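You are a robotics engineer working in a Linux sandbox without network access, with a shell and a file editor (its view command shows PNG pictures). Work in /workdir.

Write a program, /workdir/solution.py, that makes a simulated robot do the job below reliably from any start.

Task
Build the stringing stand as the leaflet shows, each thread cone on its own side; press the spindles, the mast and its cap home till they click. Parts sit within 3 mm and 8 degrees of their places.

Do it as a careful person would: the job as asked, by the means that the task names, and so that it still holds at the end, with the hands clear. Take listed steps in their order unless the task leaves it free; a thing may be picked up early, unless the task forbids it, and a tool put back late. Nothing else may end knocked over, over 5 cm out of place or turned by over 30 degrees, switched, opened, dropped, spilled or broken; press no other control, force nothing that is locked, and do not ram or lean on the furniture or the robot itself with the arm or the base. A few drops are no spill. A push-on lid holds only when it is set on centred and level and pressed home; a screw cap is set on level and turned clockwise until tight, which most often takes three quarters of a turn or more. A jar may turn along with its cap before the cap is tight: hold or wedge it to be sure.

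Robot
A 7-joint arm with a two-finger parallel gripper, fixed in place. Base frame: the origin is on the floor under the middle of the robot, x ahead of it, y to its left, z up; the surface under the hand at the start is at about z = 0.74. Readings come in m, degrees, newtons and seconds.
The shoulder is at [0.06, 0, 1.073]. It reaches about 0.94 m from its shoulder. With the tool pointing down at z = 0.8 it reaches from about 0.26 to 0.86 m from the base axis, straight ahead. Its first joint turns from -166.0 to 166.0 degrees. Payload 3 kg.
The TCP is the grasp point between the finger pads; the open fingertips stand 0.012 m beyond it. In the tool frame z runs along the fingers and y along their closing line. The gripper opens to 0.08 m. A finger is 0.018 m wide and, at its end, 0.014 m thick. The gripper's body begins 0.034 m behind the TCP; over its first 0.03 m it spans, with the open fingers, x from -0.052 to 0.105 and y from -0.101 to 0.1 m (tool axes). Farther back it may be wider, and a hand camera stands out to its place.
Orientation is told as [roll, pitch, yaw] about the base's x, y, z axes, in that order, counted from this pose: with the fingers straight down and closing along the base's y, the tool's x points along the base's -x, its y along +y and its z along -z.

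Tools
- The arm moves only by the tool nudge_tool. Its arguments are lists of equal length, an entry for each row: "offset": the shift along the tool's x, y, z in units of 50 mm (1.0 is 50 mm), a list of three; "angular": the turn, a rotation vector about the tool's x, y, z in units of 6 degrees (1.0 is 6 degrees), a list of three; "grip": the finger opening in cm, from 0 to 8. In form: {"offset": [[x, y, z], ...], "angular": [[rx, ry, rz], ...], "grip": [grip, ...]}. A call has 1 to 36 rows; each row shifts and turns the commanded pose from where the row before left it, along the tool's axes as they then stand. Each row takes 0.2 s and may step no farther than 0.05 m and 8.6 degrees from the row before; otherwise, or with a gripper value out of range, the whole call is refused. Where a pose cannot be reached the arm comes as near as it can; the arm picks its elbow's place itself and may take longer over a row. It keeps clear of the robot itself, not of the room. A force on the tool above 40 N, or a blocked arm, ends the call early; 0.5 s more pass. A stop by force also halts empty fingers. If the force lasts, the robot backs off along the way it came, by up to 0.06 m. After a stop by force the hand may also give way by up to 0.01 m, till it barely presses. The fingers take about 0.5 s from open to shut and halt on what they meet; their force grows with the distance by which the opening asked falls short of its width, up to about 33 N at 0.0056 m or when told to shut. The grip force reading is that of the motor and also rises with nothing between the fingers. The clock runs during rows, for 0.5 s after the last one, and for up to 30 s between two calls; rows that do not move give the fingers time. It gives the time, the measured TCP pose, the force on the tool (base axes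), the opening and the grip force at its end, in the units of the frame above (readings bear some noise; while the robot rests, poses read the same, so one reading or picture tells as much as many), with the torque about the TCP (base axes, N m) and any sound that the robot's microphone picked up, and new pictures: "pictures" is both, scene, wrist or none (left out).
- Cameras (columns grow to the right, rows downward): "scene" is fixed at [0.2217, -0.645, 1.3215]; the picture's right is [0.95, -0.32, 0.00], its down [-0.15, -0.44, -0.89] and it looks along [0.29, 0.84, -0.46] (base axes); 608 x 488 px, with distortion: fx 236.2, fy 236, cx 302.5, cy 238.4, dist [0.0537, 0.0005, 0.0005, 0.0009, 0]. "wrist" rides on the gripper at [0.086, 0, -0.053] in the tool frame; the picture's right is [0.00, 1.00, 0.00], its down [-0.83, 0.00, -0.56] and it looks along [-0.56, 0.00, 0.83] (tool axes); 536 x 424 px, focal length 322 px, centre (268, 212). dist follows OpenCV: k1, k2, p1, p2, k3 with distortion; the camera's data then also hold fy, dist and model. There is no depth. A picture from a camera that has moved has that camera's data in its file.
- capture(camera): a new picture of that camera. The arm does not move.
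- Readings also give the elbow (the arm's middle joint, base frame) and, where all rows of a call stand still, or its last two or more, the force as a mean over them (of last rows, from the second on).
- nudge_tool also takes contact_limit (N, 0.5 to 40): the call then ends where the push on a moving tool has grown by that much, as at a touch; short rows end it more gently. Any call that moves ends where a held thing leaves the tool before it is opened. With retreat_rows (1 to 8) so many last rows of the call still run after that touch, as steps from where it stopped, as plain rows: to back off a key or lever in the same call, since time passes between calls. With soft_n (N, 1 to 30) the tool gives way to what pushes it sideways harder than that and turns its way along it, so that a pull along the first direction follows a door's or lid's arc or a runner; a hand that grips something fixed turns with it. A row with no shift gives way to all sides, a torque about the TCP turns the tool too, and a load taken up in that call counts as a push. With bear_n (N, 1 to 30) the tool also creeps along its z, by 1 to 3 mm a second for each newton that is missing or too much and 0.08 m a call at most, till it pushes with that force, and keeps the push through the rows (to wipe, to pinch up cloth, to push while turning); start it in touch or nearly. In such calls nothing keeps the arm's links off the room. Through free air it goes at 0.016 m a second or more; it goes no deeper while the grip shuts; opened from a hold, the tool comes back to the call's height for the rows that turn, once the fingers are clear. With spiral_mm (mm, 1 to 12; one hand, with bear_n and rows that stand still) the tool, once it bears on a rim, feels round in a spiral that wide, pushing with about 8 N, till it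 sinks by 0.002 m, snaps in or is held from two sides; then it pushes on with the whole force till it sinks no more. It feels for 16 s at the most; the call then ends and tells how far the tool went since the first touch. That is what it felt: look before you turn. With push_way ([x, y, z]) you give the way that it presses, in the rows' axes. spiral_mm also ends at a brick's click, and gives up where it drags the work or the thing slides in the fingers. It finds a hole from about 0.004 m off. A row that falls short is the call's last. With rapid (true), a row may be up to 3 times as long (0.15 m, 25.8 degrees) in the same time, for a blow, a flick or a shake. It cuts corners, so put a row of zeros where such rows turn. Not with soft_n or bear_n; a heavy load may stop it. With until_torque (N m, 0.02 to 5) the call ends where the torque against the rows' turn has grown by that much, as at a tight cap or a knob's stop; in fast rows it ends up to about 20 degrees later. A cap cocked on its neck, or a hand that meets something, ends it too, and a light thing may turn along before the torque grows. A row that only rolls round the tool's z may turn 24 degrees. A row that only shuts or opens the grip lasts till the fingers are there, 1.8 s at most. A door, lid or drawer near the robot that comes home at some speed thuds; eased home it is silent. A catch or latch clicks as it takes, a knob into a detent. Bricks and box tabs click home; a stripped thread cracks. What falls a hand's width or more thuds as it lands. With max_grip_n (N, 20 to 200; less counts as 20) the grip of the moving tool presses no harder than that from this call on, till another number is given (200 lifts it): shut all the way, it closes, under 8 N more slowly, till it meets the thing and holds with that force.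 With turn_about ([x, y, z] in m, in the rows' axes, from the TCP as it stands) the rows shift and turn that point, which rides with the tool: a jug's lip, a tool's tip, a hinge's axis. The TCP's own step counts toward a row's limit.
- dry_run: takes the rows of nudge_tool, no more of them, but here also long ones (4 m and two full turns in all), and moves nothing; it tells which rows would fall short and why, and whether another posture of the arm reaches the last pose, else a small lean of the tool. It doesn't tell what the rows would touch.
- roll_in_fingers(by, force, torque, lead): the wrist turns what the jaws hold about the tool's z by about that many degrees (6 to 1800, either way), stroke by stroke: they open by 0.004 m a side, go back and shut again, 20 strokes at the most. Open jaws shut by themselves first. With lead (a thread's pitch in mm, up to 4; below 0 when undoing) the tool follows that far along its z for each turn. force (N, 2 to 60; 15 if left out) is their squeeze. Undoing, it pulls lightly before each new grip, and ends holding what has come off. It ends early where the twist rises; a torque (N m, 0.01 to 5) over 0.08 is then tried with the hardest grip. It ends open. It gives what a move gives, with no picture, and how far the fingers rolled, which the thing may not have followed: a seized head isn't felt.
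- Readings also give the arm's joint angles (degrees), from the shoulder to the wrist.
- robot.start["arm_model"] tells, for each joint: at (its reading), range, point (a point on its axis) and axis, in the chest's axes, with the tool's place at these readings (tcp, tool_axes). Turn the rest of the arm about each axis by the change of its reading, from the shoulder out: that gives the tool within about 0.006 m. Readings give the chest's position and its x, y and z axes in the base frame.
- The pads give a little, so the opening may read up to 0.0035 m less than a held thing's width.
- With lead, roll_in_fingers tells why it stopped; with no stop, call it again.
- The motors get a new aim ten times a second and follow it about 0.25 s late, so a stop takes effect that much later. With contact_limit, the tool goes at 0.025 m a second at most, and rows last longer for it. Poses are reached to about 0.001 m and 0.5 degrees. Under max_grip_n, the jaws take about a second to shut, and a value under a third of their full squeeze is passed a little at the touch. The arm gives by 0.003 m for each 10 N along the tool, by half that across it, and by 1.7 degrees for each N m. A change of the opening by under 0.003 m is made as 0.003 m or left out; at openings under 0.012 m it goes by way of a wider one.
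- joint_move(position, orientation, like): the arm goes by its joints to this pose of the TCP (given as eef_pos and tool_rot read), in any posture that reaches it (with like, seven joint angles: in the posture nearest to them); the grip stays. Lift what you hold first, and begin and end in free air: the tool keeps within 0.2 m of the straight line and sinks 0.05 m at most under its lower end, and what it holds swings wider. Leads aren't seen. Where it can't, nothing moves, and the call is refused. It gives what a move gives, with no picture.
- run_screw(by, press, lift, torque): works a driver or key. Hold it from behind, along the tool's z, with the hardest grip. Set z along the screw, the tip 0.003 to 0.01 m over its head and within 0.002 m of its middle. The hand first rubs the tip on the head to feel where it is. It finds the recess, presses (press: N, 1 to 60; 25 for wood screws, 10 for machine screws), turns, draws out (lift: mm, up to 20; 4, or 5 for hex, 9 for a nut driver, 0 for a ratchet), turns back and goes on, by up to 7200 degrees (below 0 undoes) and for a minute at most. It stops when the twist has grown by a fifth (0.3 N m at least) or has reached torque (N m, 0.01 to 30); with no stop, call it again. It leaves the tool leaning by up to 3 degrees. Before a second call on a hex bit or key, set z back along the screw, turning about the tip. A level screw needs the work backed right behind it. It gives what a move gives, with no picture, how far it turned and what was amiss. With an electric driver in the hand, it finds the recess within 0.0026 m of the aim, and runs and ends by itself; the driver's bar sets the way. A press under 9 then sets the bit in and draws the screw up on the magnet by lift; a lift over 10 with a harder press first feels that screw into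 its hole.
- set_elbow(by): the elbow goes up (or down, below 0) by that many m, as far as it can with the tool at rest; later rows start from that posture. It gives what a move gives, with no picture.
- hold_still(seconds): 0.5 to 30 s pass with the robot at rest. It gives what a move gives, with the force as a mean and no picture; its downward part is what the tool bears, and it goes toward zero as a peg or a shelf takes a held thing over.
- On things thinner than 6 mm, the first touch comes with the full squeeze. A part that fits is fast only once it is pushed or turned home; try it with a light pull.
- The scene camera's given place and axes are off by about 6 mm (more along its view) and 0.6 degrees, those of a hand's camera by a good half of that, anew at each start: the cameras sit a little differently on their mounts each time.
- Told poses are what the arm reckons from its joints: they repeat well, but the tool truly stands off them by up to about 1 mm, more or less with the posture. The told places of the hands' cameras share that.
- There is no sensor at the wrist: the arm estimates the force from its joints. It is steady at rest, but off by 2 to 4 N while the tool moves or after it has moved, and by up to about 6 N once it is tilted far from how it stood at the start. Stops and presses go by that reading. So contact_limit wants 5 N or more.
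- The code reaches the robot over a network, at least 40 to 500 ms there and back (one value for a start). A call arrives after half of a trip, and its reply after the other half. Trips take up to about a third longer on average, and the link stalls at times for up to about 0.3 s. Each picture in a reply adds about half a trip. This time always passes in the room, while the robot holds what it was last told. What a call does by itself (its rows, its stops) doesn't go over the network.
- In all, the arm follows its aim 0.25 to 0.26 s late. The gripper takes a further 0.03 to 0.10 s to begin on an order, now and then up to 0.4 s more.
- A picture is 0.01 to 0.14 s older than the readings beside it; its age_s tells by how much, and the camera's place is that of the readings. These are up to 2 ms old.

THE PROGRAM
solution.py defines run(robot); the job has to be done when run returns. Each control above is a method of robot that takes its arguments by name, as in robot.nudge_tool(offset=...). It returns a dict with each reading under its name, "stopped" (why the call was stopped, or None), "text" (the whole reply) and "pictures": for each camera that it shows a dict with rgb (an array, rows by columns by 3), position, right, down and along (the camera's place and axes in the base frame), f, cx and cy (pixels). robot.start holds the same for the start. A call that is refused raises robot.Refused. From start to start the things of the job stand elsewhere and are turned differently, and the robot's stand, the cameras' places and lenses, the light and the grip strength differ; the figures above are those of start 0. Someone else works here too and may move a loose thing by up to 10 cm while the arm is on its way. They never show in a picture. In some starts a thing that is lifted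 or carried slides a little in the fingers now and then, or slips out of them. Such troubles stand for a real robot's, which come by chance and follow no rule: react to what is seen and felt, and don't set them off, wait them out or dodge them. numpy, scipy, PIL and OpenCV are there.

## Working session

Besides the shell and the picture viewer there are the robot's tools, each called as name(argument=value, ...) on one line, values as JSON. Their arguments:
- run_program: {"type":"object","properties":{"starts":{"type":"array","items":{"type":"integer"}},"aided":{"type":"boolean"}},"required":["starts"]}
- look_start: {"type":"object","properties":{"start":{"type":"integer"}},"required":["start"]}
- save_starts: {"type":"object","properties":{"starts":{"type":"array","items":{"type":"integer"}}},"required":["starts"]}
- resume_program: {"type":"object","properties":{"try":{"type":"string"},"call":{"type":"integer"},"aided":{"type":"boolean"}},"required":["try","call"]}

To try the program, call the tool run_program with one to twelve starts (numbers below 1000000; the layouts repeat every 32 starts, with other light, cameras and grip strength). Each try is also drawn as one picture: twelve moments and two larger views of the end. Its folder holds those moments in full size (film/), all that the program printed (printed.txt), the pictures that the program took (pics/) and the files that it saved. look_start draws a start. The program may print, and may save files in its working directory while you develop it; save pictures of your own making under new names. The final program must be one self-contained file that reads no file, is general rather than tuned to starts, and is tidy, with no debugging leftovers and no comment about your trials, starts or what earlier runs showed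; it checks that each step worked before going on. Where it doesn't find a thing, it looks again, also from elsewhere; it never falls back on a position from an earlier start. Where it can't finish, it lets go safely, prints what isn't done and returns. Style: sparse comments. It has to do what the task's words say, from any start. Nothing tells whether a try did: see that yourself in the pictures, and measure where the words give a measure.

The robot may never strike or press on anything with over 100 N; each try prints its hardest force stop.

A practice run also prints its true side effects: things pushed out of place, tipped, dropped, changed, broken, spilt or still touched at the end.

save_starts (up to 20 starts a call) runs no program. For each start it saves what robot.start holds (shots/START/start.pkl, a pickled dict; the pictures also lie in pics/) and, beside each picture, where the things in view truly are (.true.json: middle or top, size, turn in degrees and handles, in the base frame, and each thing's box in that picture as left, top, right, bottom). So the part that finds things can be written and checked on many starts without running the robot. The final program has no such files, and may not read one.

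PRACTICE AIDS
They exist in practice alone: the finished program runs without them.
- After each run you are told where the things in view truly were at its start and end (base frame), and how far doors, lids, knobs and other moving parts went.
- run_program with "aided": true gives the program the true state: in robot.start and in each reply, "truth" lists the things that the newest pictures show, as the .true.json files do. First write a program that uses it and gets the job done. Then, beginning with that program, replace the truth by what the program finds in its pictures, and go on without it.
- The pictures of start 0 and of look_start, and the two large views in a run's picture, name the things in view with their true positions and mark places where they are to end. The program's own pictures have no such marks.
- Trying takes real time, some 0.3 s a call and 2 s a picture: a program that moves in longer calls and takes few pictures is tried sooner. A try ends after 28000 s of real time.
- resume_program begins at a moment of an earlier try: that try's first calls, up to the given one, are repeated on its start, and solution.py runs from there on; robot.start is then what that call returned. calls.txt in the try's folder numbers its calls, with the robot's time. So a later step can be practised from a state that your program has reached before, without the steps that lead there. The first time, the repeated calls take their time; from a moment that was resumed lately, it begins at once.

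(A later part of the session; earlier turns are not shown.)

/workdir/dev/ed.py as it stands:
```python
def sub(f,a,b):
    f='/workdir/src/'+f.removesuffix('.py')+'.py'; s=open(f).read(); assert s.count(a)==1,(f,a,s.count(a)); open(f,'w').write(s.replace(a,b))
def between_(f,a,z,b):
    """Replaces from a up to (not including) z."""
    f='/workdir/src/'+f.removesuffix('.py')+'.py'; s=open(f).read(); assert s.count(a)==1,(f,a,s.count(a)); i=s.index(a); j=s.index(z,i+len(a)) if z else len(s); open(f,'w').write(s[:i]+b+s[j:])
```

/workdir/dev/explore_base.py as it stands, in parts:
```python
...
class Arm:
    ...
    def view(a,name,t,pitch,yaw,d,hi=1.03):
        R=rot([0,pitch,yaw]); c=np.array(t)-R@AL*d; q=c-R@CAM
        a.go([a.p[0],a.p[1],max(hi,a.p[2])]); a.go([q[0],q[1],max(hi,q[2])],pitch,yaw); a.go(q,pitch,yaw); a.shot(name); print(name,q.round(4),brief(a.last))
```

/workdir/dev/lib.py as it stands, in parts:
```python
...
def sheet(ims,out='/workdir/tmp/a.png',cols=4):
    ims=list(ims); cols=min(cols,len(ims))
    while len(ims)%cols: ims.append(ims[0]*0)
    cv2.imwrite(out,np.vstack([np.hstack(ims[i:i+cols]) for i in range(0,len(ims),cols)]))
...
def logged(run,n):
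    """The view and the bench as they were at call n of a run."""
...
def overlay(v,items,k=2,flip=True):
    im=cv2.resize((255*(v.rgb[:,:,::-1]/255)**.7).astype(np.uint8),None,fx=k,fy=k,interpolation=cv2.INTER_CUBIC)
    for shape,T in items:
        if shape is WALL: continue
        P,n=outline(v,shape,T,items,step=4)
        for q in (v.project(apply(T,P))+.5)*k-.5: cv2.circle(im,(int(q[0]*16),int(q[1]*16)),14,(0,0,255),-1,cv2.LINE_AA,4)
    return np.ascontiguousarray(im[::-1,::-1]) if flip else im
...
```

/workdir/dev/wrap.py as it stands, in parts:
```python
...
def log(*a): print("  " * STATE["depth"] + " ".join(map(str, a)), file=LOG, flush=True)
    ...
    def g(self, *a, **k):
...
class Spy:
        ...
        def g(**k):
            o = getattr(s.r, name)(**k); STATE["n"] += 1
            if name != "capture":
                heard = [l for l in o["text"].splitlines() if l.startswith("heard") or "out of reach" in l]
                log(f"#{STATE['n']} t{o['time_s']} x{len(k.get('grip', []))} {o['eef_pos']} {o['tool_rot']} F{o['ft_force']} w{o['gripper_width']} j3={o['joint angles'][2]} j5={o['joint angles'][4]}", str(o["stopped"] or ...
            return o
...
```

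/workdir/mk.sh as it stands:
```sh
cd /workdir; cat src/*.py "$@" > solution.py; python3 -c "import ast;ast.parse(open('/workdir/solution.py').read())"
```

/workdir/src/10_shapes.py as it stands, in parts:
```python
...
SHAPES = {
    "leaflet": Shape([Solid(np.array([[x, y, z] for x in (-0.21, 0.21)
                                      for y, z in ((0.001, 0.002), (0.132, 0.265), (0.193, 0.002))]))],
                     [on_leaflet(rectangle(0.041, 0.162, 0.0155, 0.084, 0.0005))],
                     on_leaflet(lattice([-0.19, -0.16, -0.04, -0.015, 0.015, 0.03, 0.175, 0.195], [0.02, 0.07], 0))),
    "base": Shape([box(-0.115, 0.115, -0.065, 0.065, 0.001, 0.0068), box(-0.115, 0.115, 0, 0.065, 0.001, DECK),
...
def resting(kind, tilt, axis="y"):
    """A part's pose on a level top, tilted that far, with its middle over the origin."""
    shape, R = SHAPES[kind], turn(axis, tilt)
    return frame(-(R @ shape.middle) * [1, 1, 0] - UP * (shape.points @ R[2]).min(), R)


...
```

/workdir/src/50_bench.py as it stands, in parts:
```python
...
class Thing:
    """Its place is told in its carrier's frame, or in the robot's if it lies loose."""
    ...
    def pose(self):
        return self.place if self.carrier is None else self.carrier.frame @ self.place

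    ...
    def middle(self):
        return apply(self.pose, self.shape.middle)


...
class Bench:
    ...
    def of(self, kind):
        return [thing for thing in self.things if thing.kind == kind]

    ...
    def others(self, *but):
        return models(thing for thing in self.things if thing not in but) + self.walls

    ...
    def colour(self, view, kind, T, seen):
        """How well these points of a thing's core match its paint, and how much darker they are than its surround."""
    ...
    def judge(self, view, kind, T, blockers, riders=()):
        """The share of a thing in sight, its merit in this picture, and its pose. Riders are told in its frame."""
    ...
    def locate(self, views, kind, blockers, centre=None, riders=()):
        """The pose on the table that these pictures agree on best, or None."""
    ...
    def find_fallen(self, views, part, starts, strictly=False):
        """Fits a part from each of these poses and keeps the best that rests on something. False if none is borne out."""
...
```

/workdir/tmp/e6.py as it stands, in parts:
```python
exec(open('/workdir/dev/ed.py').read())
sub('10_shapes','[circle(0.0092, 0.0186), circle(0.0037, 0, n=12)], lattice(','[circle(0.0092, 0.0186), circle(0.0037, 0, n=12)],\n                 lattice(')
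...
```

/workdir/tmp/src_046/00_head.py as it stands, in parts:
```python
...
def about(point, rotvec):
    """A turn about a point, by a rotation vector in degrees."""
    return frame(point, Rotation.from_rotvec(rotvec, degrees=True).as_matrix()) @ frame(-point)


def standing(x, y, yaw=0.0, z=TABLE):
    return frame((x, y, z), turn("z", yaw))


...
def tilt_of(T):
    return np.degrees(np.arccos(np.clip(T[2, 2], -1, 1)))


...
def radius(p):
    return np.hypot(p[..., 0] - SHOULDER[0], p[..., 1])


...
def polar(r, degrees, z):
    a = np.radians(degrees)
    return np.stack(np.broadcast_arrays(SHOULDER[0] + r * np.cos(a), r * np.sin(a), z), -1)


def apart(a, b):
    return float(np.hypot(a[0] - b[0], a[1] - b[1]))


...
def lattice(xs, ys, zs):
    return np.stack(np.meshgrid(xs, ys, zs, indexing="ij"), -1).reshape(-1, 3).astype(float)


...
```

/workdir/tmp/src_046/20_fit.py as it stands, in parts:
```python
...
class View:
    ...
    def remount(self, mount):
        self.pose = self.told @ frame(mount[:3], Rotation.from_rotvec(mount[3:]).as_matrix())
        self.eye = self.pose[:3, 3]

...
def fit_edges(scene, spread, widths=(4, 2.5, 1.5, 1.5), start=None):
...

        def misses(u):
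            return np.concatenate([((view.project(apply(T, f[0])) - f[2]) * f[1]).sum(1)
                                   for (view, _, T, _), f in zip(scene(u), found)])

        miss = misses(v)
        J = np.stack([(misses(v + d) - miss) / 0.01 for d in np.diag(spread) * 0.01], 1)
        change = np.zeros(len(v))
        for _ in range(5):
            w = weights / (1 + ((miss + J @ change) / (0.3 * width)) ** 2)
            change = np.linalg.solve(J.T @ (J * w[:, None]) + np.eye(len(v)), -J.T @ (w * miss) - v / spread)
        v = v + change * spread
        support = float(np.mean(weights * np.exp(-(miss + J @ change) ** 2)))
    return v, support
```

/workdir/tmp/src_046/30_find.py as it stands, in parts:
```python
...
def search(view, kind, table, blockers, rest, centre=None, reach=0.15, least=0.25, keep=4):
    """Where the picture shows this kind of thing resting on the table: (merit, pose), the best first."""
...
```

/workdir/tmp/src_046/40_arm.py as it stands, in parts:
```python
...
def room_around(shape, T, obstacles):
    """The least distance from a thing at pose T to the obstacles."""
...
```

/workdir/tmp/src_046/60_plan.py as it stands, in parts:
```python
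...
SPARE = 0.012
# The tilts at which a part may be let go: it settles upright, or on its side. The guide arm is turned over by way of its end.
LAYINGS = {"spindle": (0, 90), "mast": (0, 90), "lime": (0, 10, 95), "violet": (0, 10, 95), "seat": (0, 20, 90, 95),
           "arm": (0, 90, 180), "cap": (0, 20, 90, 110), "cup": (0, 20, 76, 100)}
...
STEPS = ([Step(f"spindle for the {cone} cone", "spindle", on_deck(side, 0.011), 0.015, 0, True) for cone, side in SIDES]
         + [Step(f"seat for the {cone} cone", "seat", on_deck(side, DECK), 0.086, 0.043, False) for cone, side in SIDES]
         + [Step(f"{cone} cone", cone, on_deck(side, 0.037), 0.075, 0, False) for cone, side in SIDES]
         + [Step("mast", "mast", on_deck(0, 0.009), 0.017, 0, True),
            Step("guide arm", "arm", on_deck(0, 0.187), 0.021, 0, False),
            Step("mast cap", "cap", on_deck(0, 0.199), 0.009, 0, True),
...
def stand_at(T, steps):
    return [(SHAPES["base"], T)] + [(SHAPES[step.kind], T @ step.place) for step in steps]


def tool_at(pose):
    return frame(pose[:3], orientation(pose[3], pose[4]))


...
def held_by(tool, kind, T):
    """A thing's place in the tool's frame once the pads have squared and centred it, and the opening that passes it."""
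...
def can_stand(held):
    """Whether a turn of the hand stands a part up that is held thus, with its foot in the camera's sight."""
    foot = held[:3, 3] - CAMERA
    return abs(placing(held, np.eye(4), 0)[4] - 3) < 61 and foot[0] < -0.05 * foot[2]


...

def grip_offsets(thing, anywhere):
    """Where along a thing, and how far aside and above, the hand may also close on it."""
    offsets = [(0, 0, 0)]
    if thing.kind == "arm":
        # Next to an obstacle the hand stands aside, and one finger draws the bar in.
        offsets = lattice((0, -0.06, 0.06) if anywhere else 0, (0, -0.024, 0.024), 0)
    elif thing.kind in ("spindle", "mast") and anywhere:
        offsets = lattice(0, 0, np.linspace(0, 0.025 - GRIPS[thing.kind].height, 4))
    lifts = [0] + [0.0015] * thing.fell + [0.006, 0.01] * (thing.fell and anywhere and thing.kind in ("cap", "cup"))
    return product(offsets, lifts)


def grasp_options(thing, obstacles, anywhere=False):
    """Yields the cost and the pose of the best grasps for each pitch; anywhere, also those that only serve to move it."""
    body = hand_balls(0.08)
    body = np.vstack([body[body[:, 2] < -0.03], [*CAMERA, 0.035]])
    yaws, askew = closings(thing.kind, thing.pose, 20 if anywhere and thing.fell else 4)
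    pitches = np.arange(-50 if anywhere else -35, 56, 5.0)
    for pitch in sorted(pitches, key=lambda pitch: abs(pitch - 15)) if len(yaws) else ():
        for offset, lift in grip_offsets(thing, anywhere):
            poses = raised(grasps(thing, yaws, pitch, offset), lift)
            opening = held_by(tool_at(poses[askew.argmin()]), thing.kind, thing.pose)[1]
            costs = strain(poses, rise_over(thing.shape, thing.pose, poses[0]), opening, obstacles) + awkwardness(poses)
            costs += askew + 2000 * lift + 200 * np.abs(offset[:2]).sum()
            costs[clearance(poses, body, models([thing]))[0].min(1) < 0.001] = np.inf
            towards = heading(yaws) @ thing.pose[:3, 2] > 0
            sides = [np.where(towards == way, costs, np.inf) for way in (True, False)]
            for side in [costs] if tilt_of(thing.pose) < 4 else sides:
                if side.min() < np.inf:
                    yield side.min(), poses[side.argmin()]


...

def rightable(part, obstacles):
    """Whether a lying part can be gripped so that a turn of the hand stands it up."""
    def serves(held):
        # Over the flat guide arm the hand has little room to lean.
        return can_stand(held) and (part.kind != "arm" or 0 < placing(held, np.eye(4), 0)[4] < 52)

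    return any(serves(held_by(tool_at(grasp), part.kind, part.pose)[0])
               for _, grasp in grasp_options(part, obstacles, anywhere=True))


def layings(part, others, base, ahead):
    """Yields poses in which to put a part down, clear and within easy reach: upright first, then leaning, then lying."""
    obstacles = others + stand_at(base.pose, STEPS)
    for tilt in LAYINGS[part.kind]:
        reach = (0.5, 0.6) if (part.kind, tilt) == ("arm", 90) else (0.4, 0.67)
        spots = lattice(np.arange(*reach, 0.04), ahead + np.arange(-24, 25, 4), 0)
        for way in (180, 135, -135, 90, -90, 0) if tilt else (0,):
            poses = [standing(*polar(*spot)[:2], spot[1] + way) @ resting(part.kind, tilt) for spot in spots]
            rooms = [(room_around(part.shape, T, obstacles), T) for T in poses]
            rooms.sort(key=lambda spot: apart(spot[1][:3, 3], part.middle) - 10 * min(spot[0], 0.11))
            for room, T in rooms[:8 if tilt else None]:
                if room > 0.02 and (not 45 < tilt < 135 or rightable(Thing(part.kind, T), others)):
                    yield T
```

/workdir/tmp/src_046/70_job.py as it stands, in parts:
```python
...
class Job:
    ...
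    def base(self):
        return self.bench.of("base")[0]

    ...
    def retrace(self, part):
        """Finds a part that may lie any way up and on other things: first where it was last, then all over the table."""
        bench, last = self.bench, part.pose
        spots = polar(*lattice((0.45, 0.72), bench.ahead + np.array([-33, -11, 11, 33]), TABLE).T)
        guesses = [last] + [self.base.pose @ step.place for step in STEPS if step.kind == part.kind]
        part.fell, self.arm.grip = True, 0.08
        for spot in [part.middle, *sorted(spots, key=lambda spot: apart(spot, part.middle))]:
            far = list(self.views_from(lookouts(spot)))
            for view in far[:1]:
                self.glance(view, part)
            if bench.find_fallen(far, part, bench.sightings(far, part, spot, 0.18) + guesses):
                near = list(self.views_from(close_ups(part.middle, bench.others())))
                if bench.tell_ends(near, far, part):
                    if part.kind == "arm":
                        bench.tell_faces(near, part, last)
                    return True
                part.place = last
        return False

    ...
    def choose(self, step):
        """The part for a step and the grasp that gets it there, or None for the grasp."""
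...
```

```bash
cd /workdir && for s in 76 21; do grep -v "riders" runs/046_start$s/log.txt | awk '/DROP/{f=1} f' | grep -v "^ *< " | awk '/carry_out mast cap/{exit} 1' | grep "choose\|take_hold\|put_down\|Trouble\|release\|fit_\|stopped\|j3=-[5-9][0-9]\|j3=[5-9][0-9]" | cut -c1-200; echo; done; grep -v "riders" runs/046_start9/log.txt | awk '/#269/{f=1} f' | awk '/carry_out mast cap/{exit} 1' | grep "choose\|take_hold\|put_down\|Trouble\|release" | cut -c1-200
```

```text
    !! Trouble mount it slipped in the fingers
      choose guide arm -> (arm[0.6176 0.2350 0.7400 y-175.6 t0.0] (0.6176 0.2350 0.7571 y4.4 p30.0)) s0.64
      choose guide arm -> (arm[0.6973 0.1972 0.7514 y9.8 t177.6] None) s0.33
          > take_hold arm[0.6973 0.1972 0.7514 y9.8 t177.6] (0.6972 0.1975 0.7561 y189.8 p35.0)
            fit_near view219 arm[0.6973 0.1972 0.7514 y9.8 t177.6] -> (0.7086 [0.6957 0.1979 0.7514 y10.0 t177.6]) s0.71
        > put_down arm[0.6954 0.1982 0.7814 y10.0 t179.8] [0.2597 0.5082 0.8250 y-111.5 t90.0]
          fit_held view224 arm[0.6954 0.1982 0.7814 y10.0 t179.8] -> 0.7206 s0.16
          fit_held view227 arm[0.2598 0.5081 0.8548 y0.2 t90.1] -> 0.6327 s0.34
          > release arm[0.2594 0.5086 0.8235 y-77.2 t89.6] [0.2597 0.5082 0.8250 y-111.5 t90.0] None
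      choose guide arm -> (arm[0.2597 0.5082 0.8250 y-111.5 t90.0] None) s0.34
            #231 t513.9 x36 [0.2359, 0.4477, 1.1298] [-0.2, 15.4, 68.5] F[0.5, 1.4, -1.8] w0.08 j3=76.0 j5=28.1 
            #233 t517.2 x12 [0.2571, 0.5028, 1.0999] [0.0, 14.9, 148.5] F[0.3, 0.0, -1.7] w0.08 j3=85.1 j5=6.9 
            #235 t522.3 x21 [0.2575, 0.5027, 1.1007] [0.1, 15.0, 8.5] F[0.0, 1.1, -0.5] w0.08 j3=83.0 j5=49.9 
            #243 t564.9 x21 [0.2595, 0.5048, 0.9544] [-0.1, 15.1, 8.1] F[-0.6, 0.7, 0.2] w0.08 j3=97.1 j5=59.0 
            #244 t565.6 x1 [0.2581, 0.5041, 0.9552] [-0.3, 14.8, 8.7] F[0.0, 1.4, 0.1] w0.08 j3=96.9 j5=58.6 
      choose guide arm -> (arm[0.2609 0.5090 0.8262 y-22.3 t90.0] None) s0.16
          > take_hold arm[0.2609 0.5090 0.8262 y-22.3 t90.0] (0.2323 0.5025 0.8920 y67.7 p-40.0)
            fit_near view248 arm[0.2609 0.5090 0.8262 y-22.3 t90.0] -> (0.6917 [0.2600 0.5088 0.8262 y-22.7 t90.0]) s0.69
        > put_down arm[0.2386 0.5173 0.8542 y-56.1 t89.8] [0.2502 0.4840 0.7400 y68.5 t0.0]
          fit_held view253 arm[0.2386 0.5173 0.8542 y-56.1 t89.8] -> 0.4279 s0.08
          fit_held view256 arm[0.2606 0.5076 0.8542 y-18.9 t90.0] -> 0.419 s0.25
          > release arm[0.2595 0.5088 0.8215 y-53.1 t89.7] [0.2597 0.5082 0.8250 y-111.5 t90.0] None
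      choose guide arm -> (arm[0.2597 0.5082 0.8250 y-111.5 t90.0] None) s0.25
      choose guide arm -> (arm[0.2759 0.5306 0.7397 y68.2 t0.0] (0.2759 0.5306 0.7558 y68.2 p15.0)) s0.23
        > take_hold arm[0.2759 0.5306 0.7397 y68.2 t0.0] (0.2759 0.5306 0.7558 y68.2 p15.0)
          fit_near view277 arm[0.2759 0.5306 0.7397 y68.2 t0.0] -> (0.7431 [0.2755 0.5303 0.7397 y68.2 t0.0]) s0.74
        fit_held view284 arm[0.4644 0.2231 0.9784 y40.4 t0.1] -> 0.6183 s0.21
        fit_base view284 -> [0.4511 0.2415 0.7334 y-139.7 t0.0] s0.62
        fit_held view287 arm[0.4632 0.2260 0.9527 y40.3 t0.6] -> 0.6353 s0.20
        fit_base view287 -> [0.4514 0.2382 0.7394 y-139.9 t0.0] s0.77
    > release arm[0.4637 0.2230 0.9275 y40.3 t0.5] [0.0000 0.0200 0.1870 y0.0 t0.0] base[0.4514 0.2382 0.7400 y-139.9 t0.0]

    !! Trouble mount it slipped in the fingers
      choose guide arm -> (arm[0.3269 -0.4715 0.7400 y-167.5 t0.0] None) s0.71
      choose guide arm -> (arm[0.1352 -0.4403 0.7518 y176.3 t175.1] None) s0.29
          > take_hold arm[0.1352 -0.4403 0.7518 y176.3 t175.1] (0.1352 -0.4409 0.7566 y-183.7 p40.0)
            fit_near view220 arm[0.1352 -0.4403 0.7518 y176.3 t175.1] -> (0.7394 [0.1351 -0.4405 0.7518 y176.4 t175.1]) s0.74
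        > put_down arm[0.1352 -0.4404 0.7813 y176.8 t179.8] [0.5724 -0.2844 0.8250 y151.0 t90.0]
          fit_held view225 arm[0.1352 -0.4404 0.7813 y176.8 t179.8] -> 0.6748 s0.11
          fit_held view230 arm[0.5725 -0.2841 0.8548 y5.6 t89.9] -> 0.6594 s0.29
          #231 t512.5 x19 [0.5756, -0.2869, 0.8258] [0.1, -49.5, 151.0] F[-0.1, 0.6, 3.3] w0.0216 j3=20.2 j5=-14.3 stopped in row 19: the force on the tool changed by as much as was asked; the command
          > release arm[0.5718 -0.2849 0.8249 y25.6 t89.7] [0.5724 -0.2844 0.8250 y151.0 t90.0] None
      choose guide arm -> (arm[0.5724 -0.2844 0.8250 y151.0 t90.0] None) s0.29
      choose guide arm -> (arm[0.5720 -0.2860 0.8242 y60.2 t90.0] None) s0.07
          > take_hold arm[0.5720 -0.2860 0.8242 y60.2 t90.0] (0.5691 -0.2566 0.8899 y-29.8 p-45.0)
              #249 t583.2 x20 [0.5681, -0.2562, 0.9396] [-0.5, -45.5, -29.3] F[0.3, 0.6, -1.1] w0.0799 j3=52.0 j5=-132.4 
              #250 t584.2 x1 [0.5681, -0.2566, 0.9382] [0.3, -44.7, -30.4] F[0.9, 0.3, -1.4] w0.0799 j3=52.6 j5=-129.4 
            fit_near view251 arm[0.5720 -0.2860 0.8242 y60.2 t90.0] -> (0.5348 [0.5721 -0.2867 0.8242 y59.6 t90.0]) s0.53
            #252 t587.7 x11 [0.5705, -0.2572, 0.8926] [0.3, -45.3, -30.5] F[-0.4, 0.3, -1.5] w0.0799 j3=65.8 j5=-133.0 
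            #253 t588.5 x1 [0.5696, -0.2577, 0.89] [0.3, -45.3, -30.5] F[-0.6, 0.7, -2.1] w0.0799 j3=66.6 j5=-133.2 
            #254 t590.0 x2 [0.5696, -0.2578, 0.8898] [0.4, -45.3, -30.6] F[0.4, 0.2, -2.1] w0.0216 j3=66.6 j5=-133.2 
          #255 t591.5 x4 [0.5692, -0.2576, 0.9193] [0.4, -45.3, -30.6] F[-1.4, 0.5, -4.0] w0.0216 j3=71.9 j5=-127.4 
        > put_down arm[0.5839 -0.2658 0.8537 y-120.4 t90.0] [0.5146 -0.2524 0.7400 y-29.0 t0.0]
          fit_held view256 arm[0.5839 -0.2658 0.8537 y-120.4 t90.0] -> 0.6989 s0.38
            #257 t598.3 x23 [0.5715, -0.2849, 0.8365] [-0.1, 49.1, -29.0] F[0.4, 0.6, 2.5] w0.0216 j3=51.9 j5=-37.2 
            #258 t601.4 x12 [0.5707, -0.2841, 0.7866] [0.0, 49.1, -29.0] F[-0.8, 0.9, 2.5] w0.0216 j3=51.0 j5=-39.9 
          fit_held view259 arm[0.5139 -0.2523 0.7701 y-29.0 t0.1] -> 0.703 s0.13
          #260 t607.5 x19 [0.5713, -0.2837, 0.7566] [0.0, 49.2, -29.0] F[0.3, 0.0, 3.5] w0.0216 j3=49.0 j5=-40.3 stopped in row 19: the force on the tool changed by as much as was asked; the commanded
          > release arm[0.5146 -0.2519 0.7404 y-29.0 t0.3] [0.5146 -0.2524 0.7400 y-29.0 t0.0] None
      choose guide arm -> (arm[0.5146 -0.2524 0.7400 y-29.0 t0.0] (0.5146 -0.2524 0.7560 y-29.0 p15.0)) s0.13
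      choose guide arm -> (arm[0.5151 -0.2514 0.7400 y150.8 t0.0] (0.5151 -0.2514 0.7560 y-29.2 p15.0)) s0.64
        > take_hold arm[0.5151 -0.2514 0.7400 y150.8 t0.0] (0.5151 -0.2514 0.7560 y-29.2 p15.0)
            #265 t618.8 x9 [0.5147, -0.2497, 0.8433] [0.2, 15.4, -28.7] F[1.1, -0.2, 2.0] w0.0436 j3=62.5 j5=-44.6 
            #266 t621.6 x11 [0.5145, -0.2515, 0.7948] [-0.1, 15.1, -29.4] F[-1.1, -0.6, 1.3] w0.0436 j3=56.1 j5=-48.5 
          fit_near view267 arm[0.5151 -0.2514 0.7400 y150.8 t0.0] -> (0.7143 [0.5150 -0.2521 0.7400 y150.9 t0.0]) s0.71
          #268 t624.7 x9 [0.5152, -0.2528, 0.7576] [0.3, 14.8, -29.3] F[0.3, 0.5, 1.2] w0.0436 j3=52.4 j5=-52.0 
          #269 t625.6 x1 [0.5146, -0.2514, 0.7565] [0.3, 14.8, -29.3] F[0.6, 0.3, 0.8] w0.0436 j3=52.3 j5=-52.1 
          #270 t627.2 x2 [0.5147, -0.2515, 0.756] [0.3, 14.8, -29.3] F[-0.8, 0.0, 0.7] w0.0216 j3=52.3 j5=-52.1 
        #271 t628.7 x4 [0.5154, -0.2516, 0.7863] [0.3, 14.8, -29.3] F[0.3, -0.8, 0.5] w0.0216 j3=55.8 j5=-49.9 
        #272 t633.0 x16 [0.3669, -0.445, 0.9943] [0.0, 14.9, 40.8] F[0.0, 0.4, 0.5] w0.0216 j3=89.5 j5=-59.5 
        #273 t633.9 x1 [0.3646, -0.4446, 0.9944] [-0.2, 14.9, 40.2] F[0.8, -1.2, -0.3] w0.0216 j3=89.8 j5=-59.4 
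        fit_held view274 arm[0.3651 -0.4443 0.9784 y-139.7 t0.2] -> 0.6672 s0.17
        fit_base view274 -> [0.3525 -0.4302 0.7400 y-139.7 t0.0] s0.78
      #275 t637.5 x5 [0.3654, -0.4461, 0.9737] [-0.1, 14.9, 40.3] F[-0.4, 1.0, 0.6] w0.0216 j3=87.0 j5=-61.6 
      #276 t638.4 x1 [0.3651, -0.4459, 0.9702] [-0.1, 14.8, 40.3] F[1.2, 0.0, 0.7] w0.0216 j3=86.4 j5=-61.9 
        fit_held view277 arm[0.3654 -0.4453 0.9539 y-139.6 t0.2] -> 0.6847 s0.18
        fit_base view277 -> [0.3525 -0.4300 0.7397 y-139.7 t0.0] s0.77
      #278 t642.9 x8 [0.3648, -0.4464, 0.958] [-0.2, 14.8, 40.3] F[-0.1, -0.4, 0.9] w0.0216 j3=84.7 j5=-62.9 
      #279 t644.5 x5 [0.3654, -0.445, 0.9432] [-0.2, 14.9, 40.3] F[-0.7, -1.1, 1.8] w0.0216 j3=82.6 j5=-64.1 
    > release arm[0.3658 -0.4447 0.9269 y-139.6 t0.3] [0.0000 0.0200 0.1870 y0.0 t0.0] base[0.3525 -0.4300 0.7400 y-139.7 t0.0]
      #280 t645.8 x2 [0.3654, -0.4451, 0.9432] [0.3, 14.7, 40.4] F[-0.4, 0.5, 1.8] w0.0335 j3=82.5 j5=-63.7 
      #281 t647.5 x5 [0.3656, -0.4453, 0.9819] [-0.2, 14.8, 40.2] F[0.7, -0.7, -0.1] w0.0335 j3=88.1 j5=-60.7 

      choose guide arm -> (arm[0.5998 0.3180 0.7399 y27.9 t0.0] (0.5998 0.3180 0.7560 y207.9 p15.0)) s0.41
      choose guide arm -> (arm[0.5998 0.3180 0.7399 y27.9 t0.0] (0.5998 0.3180 0.7560 y207.9 p15.0)) s0.41
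      choose guide arm -> (arm[0.6000 0.3470 0.7400 y27.1 t0.0] (0.6000 0.3470 0.7560 y207.1 p15.0)) s0.39
        > take_hold arm[0.6000 0.3470 0.7400 y27.1 t0.0] (0.6000 0.3470 0.7560 y207.1 p15.0)
    > release arm[0.6674 0.2122 0.9271 y-112.1 t0.4] [0.0000 0.0200 0.1870 y0.0 t0.0] base[0.6864 0.2043 0.7400 y68.0 t0.0]
```

```bash
cd /workdir && python3 - <<'EOF'
exec(open('dev/ed.py').read())
sub('60_plan','''# The tilts at which a part may be let go: it settles upright, or on its side. The guide arm is turned over by way of its end.''',
'''# The tilts at which a part may be let go: it settles upright, on its side or, the guide arm, on its end.''')
sub('60_plan','''        offsets = lattice((0, -0.06, 0.06) if anywhere else 0, (0, -0.024, 0.024), 0)''',
'''        offsets = lattice((0, -0.06, 0.06) if anywhere else 0, (0, -0.024, 0.024) if abs(thing.pose[2, 0]) < 0.7 else 0, 0)''')
sub('60_plan','''        for offset, lift in grip_offsets(thing, anywhere):
''','''        for offset, lift in grip_offsets(thing, anywhere) if pitch >= -35 else [((0, 0, 0), 0)]:
''')
between_('60_plan','def layings(',None,'''def layings(part, others, base, ahead):
    """Yields poses in which to put a part down, clear and within easy reach: upright first, then leaning, then lying."""
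    obstacles = others + stand_at(base.pose, STEPS)
    # Face down, the guide arm is first stood on its end; from there it is turned round and then laid on its back.
    face_down = part.kind == "arm" and tilt_of(part.pose) > 135
    for tilt in LAYINGS[part.kind]:
        reach = (0.42, 0.55) if (part.kind, tilt) == ("arm", 90) else (0.4, 0.67)
        spots = lattice(np.arange(*reach, 0.04), ahead + np.arange(-24, 25, 4), 0)
        for way in (180, 135, -135, 90, -90, 0) if tilt else (0,):
            poses = [standing(*polar(*spot)[:2], spot[1] + way) @ resting(part.kind, tilt) for spot in spots]
            rooms = [(room_around(part.shape, T, obstacles), T) for T in poses]
            rooms.sort(key=lambda spot: apart(spot[1][:3, 3], part.middle) - 10 * min(spot[0], 0.11))
            for room, T in rooms[:8 if tilt else None]:
                if room > 0.02 and (tilt < 45 or face_down or rightable(Thing(part.kind, T), others)):
                    yield T
''')
sub('70_job','''        for _ in range(5):
            part = self.choose(step)[0]''','''        for _ in range(7):
            part = self.choose(step)[0]''')
sub('70_job','''            if bench.find_fallen(far, part, bench''','''            if far and bench.find_fallen(far, part, bench''')
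EOF
sed -i 's/and (tilt < 45 or face_down/and (tilt < 45 or face_down/; s/then laid on its back\./then laid face up./' src/60_plan.py
export OMP_NUM_THREADS=1; (timeout 550 python3 dev/t_flip.py 0 0 > tmp/f1.txt 2>&1 & timeout 550 python3 dev/t_flip.py 1 1 > tmp/f2.txt 2>&1; wait); cat tmp/f1.txt tmp/f2.txt | cut -c1-250
```

```text
40 [r0.65 b14 y1 t180] g(y1 p35 o0)->(y180 p-55) c14 [r0.55 b16 y180 t90] g(y180 p25 o-5)->(y-89 p25) c8 [r0.54 b16 y-91 t90] g(y91 p-50 o-5)->(y-0 p40) c9 [r0.60 b16 y0 t0] 24s
42 [r0.60 b-48 y17 t180] g(y17 p40 o0)->(y180 p-50) c10 [r0.55 b-32 y-180 t90] g(y180 p25 o-5)->(y-89 p25) c5 [r0.54 b-32 y-91 t90] g(y91 p-50 o-5)->(y0 p40) c9 [r0.52 b-28 y0 t0] 27s
44 [r0.57 b-35 y-129 t180] g(y51 p40 o0)->(y180 p-50) c10 [r0.55 b14 y-180 t90] g(y180 p25 o-5)->(y-89 p25) c5 [r0.54 b15 y-91 t90] g(y91 p-50 o-5)->(y0 p40) c12 [r0.56 b18 y0 t0] 21s
46 [r0.71 b8 y-106 t180] g(y74 p40 o-0)->(y180 p-50) c10 [r0.55 b62 y-180 t90] g(y180 p25 o-5)->(y-89 p25) c5 [r0.54 b63 y-91 t90] g(y91 p-50 o-5)->(y0 p40) c9 [r0.44 b66 y0 t0] 22s
48 [r0.64 b23 y-13 t180] g(y-13 p35 o0)->(y180 p-55) c11 [r0.55 b18 y-180 t90] g(y180 p25 o-5)->(y-89 p25) c5 [r0.54 b18 y-91 t90] g(y91 p-50 o-5)->(y0 p40) c9 [r0.56 b18 y0 t0] 20s
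50 [r0.57 b-19 y130 t180] g(y-56 p35 o-0)->(y180 p-55) c41 [r0.55 b7 y-180 t90] g(y180 p25 o-5)->(y-89 p25) c5 [r0.54 b8 y-91 t90] g(y91 p-50 o-5)->(y0 p40) c9 [r0.52 b11 y0 t0] 19s
006 [r0.64 b-42 y19 t180] g(y19 p35 o0)->(y180 p-55) c11 [r0.55 b-32 y-180 t90] g(y180 p25 o-5)->(y-89 p25) c5 [r0.54 b-32 y-91 t90] g(y91 p-50 o-5)->(y-0 p40) c9 [r0.52 b-28 y0 t0] 21s
056 [r0.62 b10 y106 t180] g(y-74 p40 o-0)->(y180 p-50) c10 [r0.47 b18 y-180 t90] g(y180 p25 o-5)->(y-89 p25) c7 [r0.46 b19 y-91 t90] g(y91 p-50 o-5)->(y0 p40) c9 [r0.40 b18 y0 t0] 21s
071 [r0.51 b-28 y-49 t180] g(y-49 p40 o0)->(y180 p-50) c11 [r0.51 b-29 y-180 t90] g(y180 p25 o-5)->(y-89 p25) c6 [r0.50 b-28 y-91 t90] g(y91 p-50 o-5)->(y0 p40) c9 [r0.40 b-29 y0 t0] 17s
091 [r0.46 b32 y-11 t180] g(y-11 p40 o0)->(y180 p-50) c11 [r0.47 b30 y180 t90] g(y180 p25 o-5)->(y-89 p25) c7 [r0.46 b31 y-91 t90] g(y91 p-50 o-5)->(y0 p40) c9 [r0.40 b22 y0 t0] 22s
097 [r0.44 b-13 y175 t180] g(y-5 p40 o-0)->(y180 p-50) c10 [r0.43 b-5 y-180 t90] g(y180 p25 o-5)->(y-89 p25) c8 [r0.42 b-4 y-91 t90] g(y92 p-50 o-5)->(y-0 p40) c9 [r0.40 b-5 y0 t0] 24s
118 [r0.59 b28 y-9 t180] g(y-9 p35 o0)->(y180 p-55) c12 [r0.55 b26 y-180 t90] g(y180 p25 o-5)->(y-89 p25) c5 [r0.54 b26 y-91 t90] g(y91 p-50 o-5)->(y0 p40) c9 [r0.48 b26 y0 t0] 21s
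41 [r0.58 b-18 y70 t180] g(y-110 p40 o0)->(y180 p-50) c12 [r0.43 b15 y-180 t90] g(y180 p25 o-5)->(y-89 p25) c8 [r0.42 b16 y-91 t90] g(y92 p-50 o-5)->(y-0 p40) c9 [r0.40 b19 y0 t0] 27s
43 [r0.51 b-30 y-137 t180] g(y43 p40 o0)->(y180 p-50) c10 [r0.51 b-29 y-180 t90] g(y180 p25 o-5)->(y-89 p25) c6 [r0.50 b-28 y-91 t90] g(y91 p-50 o-5)->(y0 p40) c9 [r0.44 b-29 y0 t0] 21s
45 [r0.49 b-44 y153 t180] g(y-27 p40 o-0)->(y180 p-50) c10 [r0.43 b-30 y-180 t90] g(y180 p25 o-5)->(y-89 p25) c8 [r0.42 b-29 y-91 t90] g(y92 p-50 o-5)->(y0 p40) c9 [r0.40 b18 y0 t0] 25s
47 [r0.60 b-3 y148 t180] g(y-32 p40 o-0)->(y180 p-50) c10 [r0.55 b-1 y-180 t90] g(y180 p25 o-5)->(y-89 p25) c5 [r0.54 b-0 y-91 t90] g(y91 p-50 o-5)->(y0 p40) c9 [r0.52 b-1 y0 t0] 23s
49 [r0.59 b-89 y-1 t180] g(y-1 p35 o-0)->(y180 p-55) c14 [r0.55 b-29 y-180 t90] g(y180 p25 o-5)->(y-89 p25) c5 [r0.54 b-28 y-91 t90] g(y91 p-50 o-5)->(y0 p40) c12 [r0.52 b-29 y0 t0] 19s
51 [r0.39 b-26 y19 t180] g(y19 p40 o0)->(y180 p-50) c10 [r0.43 b-23 y-180 t90] g(y180 p25 o-5)->(y-89 p25) c8 [r0.42 b-23 y-91 t90] g(y92 p-50 o-5)->(y0 p40) c9 [r0.40 b21 y0 t0] 21s
039 [r0.59 b-36 y25 t180] g(y25 p35 o0)->(y180 p-55) c11 [r0.51 b-29 y-180 t90] g(y180 p25 o-5)->(y-89 p25) c6 [r0.50 b-28 y-91 t90] g(y91 p-50 o-5)->(y0 p40) c9 [r0.44 b-29 y0 t0] 16s
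060 [r0.34 b-2 y167 t180] g(y-13 p40 o-0)->(y180 p-50) c10 [r0.43 b27 y-180 t90] g(y180 p25 o-5)->(y-89 p25) c8 [r0.42 b28 y-91 t90] g(y92 p-50 o-5)->(y0 p40) c9 [r0.40 b31 y0 t0] 18s
090 [r0.42 b-41 y-12 t180] g(y-12 p40 o0)->(y180 p-50) c10 [r0.43 b-29 y-180 t90] g(y180 p25 o-5)->(y-89 p25) c8 [r0.42 b-28 y-91 t90] g(y92 p-50 o-5)->(y0 p40) c9 [r0.40 b-29 y0 t0] 17s
092 [r0.43 b-7 y-51 t180] g(y-48 p35 o0)->(y180 p-55) c17 [r0.43 b27 y-180 t90] g(y180 p25 o-5)->(y-89 p25) c8 [r0.42 b28 y-91 t90] g(y92 p-50 o-5)->(y0 p40) c9 [r0.40 b31 y0 t0] 20s
103 [r0.59 b-29 y-60 t180] g(y-60 p35 o-0)->(y180 p-55) c14 [r0.51 b-29 y-180 t90] g(y180 p25 o-5)->(y-89 p25) c6 [r0.50 b-28 y-91 t90] g(y91 p-50 o-5)->(y0 p40) c9 [r0.44 b-29 y0 t0] 16s
55 [r0.31 b-29 y-85 t180] g(y-85 p40 o-0)->(y180 p-50) c11 [r0.43 b-34 y-180 t90] g(y180 p25 o-5)->(y-89 p25) c8 [r0.42 b-33 y-91 t90] g(y92 p-50 o-5)->(y-0 p40) c9 [r0.40 b-34 y0 t0] 18s
```

```bash
cd /workdir && python3 - <<'EOF'
exec(open('dev/ed.py').read())
between_('60_plan','def grip_offsets(','    elif thing.kind in ("spindle", "mast") and anywhere','''def on_end(thing):
    return thing.kind == "arm" and abs(thing.pose[2, 0]) > 0.7


def grip_offsets(thing, pitch, anywhere):
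    """Where along a thing, and how far aside and above, the hand may also close on it."""
    offsets = [(0, 0, 0)]
    if on_end(thing):
        # The bar is taken by its top, or from well aside by its middle.
        offsets = [(0.068 * np.sign(thing.pose[2, 0]) * (pitch > -45), 0, 0)]
    elif thing.kind == "arm":
        # Next to an obstacle the hand stands aside, and one finger draws the bar in.
        offsets = lattice((0, -0.06, 0.06) if anywhere else 0, (0, -0.024, 0.024), 0)
''')
sub('60_plan','''    pitches = np.arange(-50 if anywhere else -35, 56, 5.0)''','''    pitches = np.r_[-50, -20:21:5.0] if on_end(thing) else np.arange(-35, 56, 5.0)''')
sub('60_plan','''grip_offsets(thing, anywhere) if pitch >= -35 else [((0, 0, 0), 0)]:''','''grip_offsets(thing, pitch, anywhere):''')
between_('60_plan','def rightable(','def layings(','''def rightable(part, obstacles):
    """Whether a lying part can be gripped so that a turn of the hand stands it up."""
    return any(can_stand(held_by(tool_at(grasp), part.kind, part.pose)[0])
               for _, grasp in grasp_options(part, obstacles, anywhere=True))


''')
EOF
export OMP_NUM_THREADS=1; (timeout 550 python3 dev/t_flip.py 0 0 > tmp/f1.txt 2>&1 & timeout 550 python3 dev/t_flip.py 1 1 > tmp/f2.txt 2>&1; wait); cat tmp/f1.txt tmp/f2.txt | cut -c1-250 | awk 'NR%2'; grep -c "t0\] [0-9]*s" tmp/f1.txt tmp/f2.txt
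```

```text
40 [r0.65 b14 y1 t180] g(y1 p35 o0)->(y180 p-55) c14 [r0.55 b16 y180 t90] g(y-0 p15 o-73)->(y91 p15) c14 [r0.54 b16 y-91 t90] g(y91 p-50 o-5)->(y-0 p40) c9 [r0.60 b16 y0 t0] 9s
44 [r0.57 b-35 y-129 t180] g(y51 p40 o0)->(y180 p-50) c10 [r0.55 b14 y-180 t90] g(y-0 p15 o-73)->(y91 p15) c14 [r0.54 b15 y-91 t90] g(y91 p-50 o-5)->(y0 p40) c12 [r0.56 b18 y0 t0] 10s
48 [r0.64 b23 y-13 t180] g(y-13 p35 o0)->(y180 p-55) c11 [r0.55 b18 y-180 t90] g(y0 p15 o-73)->(y91 p15) c14 [r0.54 b18 y-91 t90] g(y91 p-50 o-5)->(y0 p40) c9 [r0.56 b18 y0 t0] 9s
006 [r0.64 b-42 y19 t180] g(y19 p35 o0)->(y180 p-55) c11 [r0.55 b-32 y-180 t90] g(y0 p15 o-73)->(y91 p15) c14 [r0.54 b-32 y-91 t90] g(y91 p-50 o-5)->(y-0 p40) c9 [r0.52 b-28 y0 t0] 12s
071 [r0.51 b-28 y-49 t180] g(y-49 p40 o0)->(y180 p-50) c11 [r0.51 b-29 y-180 t90] g(y0 p15 o-73)->(y91 p15) c14 [r0.50 b-28 y-91 t90] g(y91 p-50 o-5)->(y0 p40) c9 [r0.40 b-29 y0 t0] 9s
097 [r0.44 b-13 y175 t180] g(y-5 p40 o-0)->(y180 p-50) c10 [r0.43 b-5 y-180 t90] g(y0 p15 o-73)->(y91 p15) c14 [r0.42 b-4 y-91 t90] g(y92 p-50 o-5)->(y-0 p40) c9 [r0.40 b-5 y0 t0] 15s
41 [r0.58 b-18 y70 t180] g(y-110 p40 o0)->(y180 p-50) c12 [r0.43 b15 y-180 t90] g(y0 p15 o-73)->(y91 p15) c14 [r0.42 b16 y-91 t90] g(y92 p-50 o-5)->(y-0 p40) c9 [r0.40 b19 y0 t0] 13s
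45 [r0.49 b-44 y153 t180] g(y-27 p40 o-0)->(y180 p-50) c10 [r0.43 b-30 y-180 t90] g(y0 p15 o-73)->(y91 p15) c14 [r0.42 b-29 y-91 t90] g(y92 p-50 o-5)->(y0 p40) c9 [r0.40 b18 y0 t0] 13s
49 [r0.59 b-89 y-1 t180] g(y-1 p35 o-0)->(y180 p-55) c14 [r0.55 b-29 y-180 t90] g(y0 p15 o-73)->(y91 p15) c14 [r0.54 b-28 y-91 t90] g(y91 p-50 o-5)->(y0 p40) c12 [r0.52 b-29 y0 t0] 9s
039 [r0.59 b-36 y25 t180] g(y25 p35 o0)->(y180 p-55) c11 [r0.51 b-29 y-180 t90] g(y-0 p15 o-73)->(y91 p15) c14 [r0.50 b-28 y-91 t90] g(y91 p-50 o-5)->(y0 p40) c9 [r0.44 b-29 y0 t0] 7s
090 [r0.42 b-41 y-12 t180] g(y-12 p40 o0)->(y180 p-50) c10 [r0.43 b-29 y-180 t90] g(y-0 p15 o-73)->(y91 p15) c14 [r0.42 b-28 y-91 t90] g(y92 p-50 o-5)->(y0 p40) c9 [r0.40 b-29 y0 t0] 8s
103 [r0.59 b-29 y-60 t180] g(y-60 p35 o-0)->(y180 p-55) c14 [r0.51 b-29 y-180 t90] g(y0 p15 o-73)->(y91 p15) c14 [r0.50 b-28 y-91 t90] g(y91 p-50 o-5)->(y0 p40) c9 [r0.44 b-29 y0 t0] 7s
tmp/f1.txt:12
tmp/f2.txt:12
```

```bash
cd /workdir && sed -i 's/offsets = \[(0.068 \* /offsets = [(0.06 * /' src/60_plan.py && export OMP_NUM_THREADS=1; (timeout 3000 python3 dev/t_dark.py 1 tmp/src_046 > tmp/d_old1.txt 2>&1 & timeout 3000 python3 dev/t_dark.py 1 src > tmp/d_new1.txt 2>&1; wait); cat tmp/d_old1.txt; echo; cat tmp/d_new1.txt; cat > /tmp/v.py <<'EOF'
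exec(open('/workdir/dev/lib.py').read())
import re
ims=[]
for f in ('d_new','d_new1'):
  for l in open(f'/workdir/tmp/{f}.txt'):
    for k,i in re.findall(r'ghost-([a-z]+)(\d)',l):
        run='/workdir/runs/'+l.split()[0]; log=open(run+'/log.txt').read()
        m=re.search(r'take_stock \(view(\d+) view(\d+) view(\d+)\)',log); g=re.search(r'glance view(\d+)',log)
        b=logged(run,int(g.group(1)))[1]; more=[int(x) for x in re.findall(r'take_stock \(view(\d+)\)',log)]
        if run.endswith('start30'): b.of('cap')[0].place=standing(.798,.415)
        v=logged(run,int([*m.groups(),*more][int(i)]))[0]; v.remount(b.mount)
        T=b.locate([v],k,b.others()); print(run,k,T[:2,3],radius(T[:3,3]),b.judge(v,k,T,b.others())[:2],b.colour(v,k,T,np.ones(len(SHAPES[k].core),bool)))
        ims.append(overlay(v,[(SHAPES[k],T)],k=1))
sheet(ims,cols=3)
EOF
python3 /tmp/v.py
```

```text
046_start9  ghost-seat1[0.24 0.24]
046_start84  ghost-cap0[0.35 0.04]
046_start3  ghost-cap0[0.36 0.02]
039_start1060  ghost-cap1[0.4  0.59]
030_start146  ghost-cap1[0.13 0.3 ]
029_start138  ghost-cap0[ 0.44 -0.3 ] ghost-cap4[ 0.45 -0.28] ghost-cap5[ 0.32 -0.72]
029_start134  ghost-cap1[0.1  0.31]
028_start82  ghost-cap0[0.36 0.01] ghost-cap1[0.13 0.3 ]
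total 96 miss 0 false 11

total 96 miss 0 false 0
/workdir/runs/046_start30 cap [0.12279135 0.30423263] 0.3106448848148561 (np.float64(0.625), np.float32(0.21475263)) (np.float32(0.8725961), np.float32(0.2509728))
/workdir/runs/039_start1056 cap [0.3559109  0.03410447] 0.29786972841353265 (np.float64(0.5), np.float32(0.22412637)) (np.float32(0.68463993), np.float32(0.50806916))
```

View /workdir/tmp/a.png

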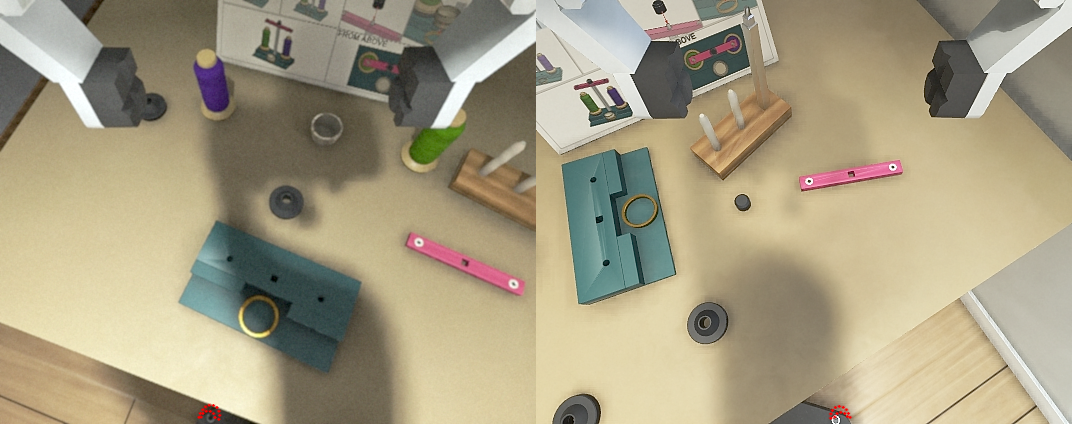

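```bash
cd /workdir && cat > dev/flipper.py <<'EOF'


# ---- development: has the guide arm turned face down, so that it must be turned back
LIE = dict(on=True, again=False)
_tf, _pd, _co = Bench.tell_faces, Job.put_down, Job.carry_out
def tell_faces(self, views, part, last):
    _tf(self, views, part, last)
    if LIE["on"] and part.pose[2, 2] > .7:
        part.place = about(part.middle, 180 * part.pose[:3, 0]) @ part.pose
    elif LIE["on"]:
        LIE.update(on=False, again=True)
def put_down(self, part, planned=None):
    _pd(self, part, planned)
    if part.kind == "arm" and LIE["again"] and tilt_of(part.pose) < 1:
        part.fell, LIE["again"] = True, False
def carry_out(self, step):
    if step.kind == "arm": self.bench.of("arm")[0].fell = True
    return _co(self, step)
Bench.tell_faces, Job.put_down, Job.carry_out = tell_faces, put_down, carry_out
EOF
sh mk.sh dev/wrap.py dev/flipper.py; cp -r src tmp/src_047
```

```text
(no output)
```

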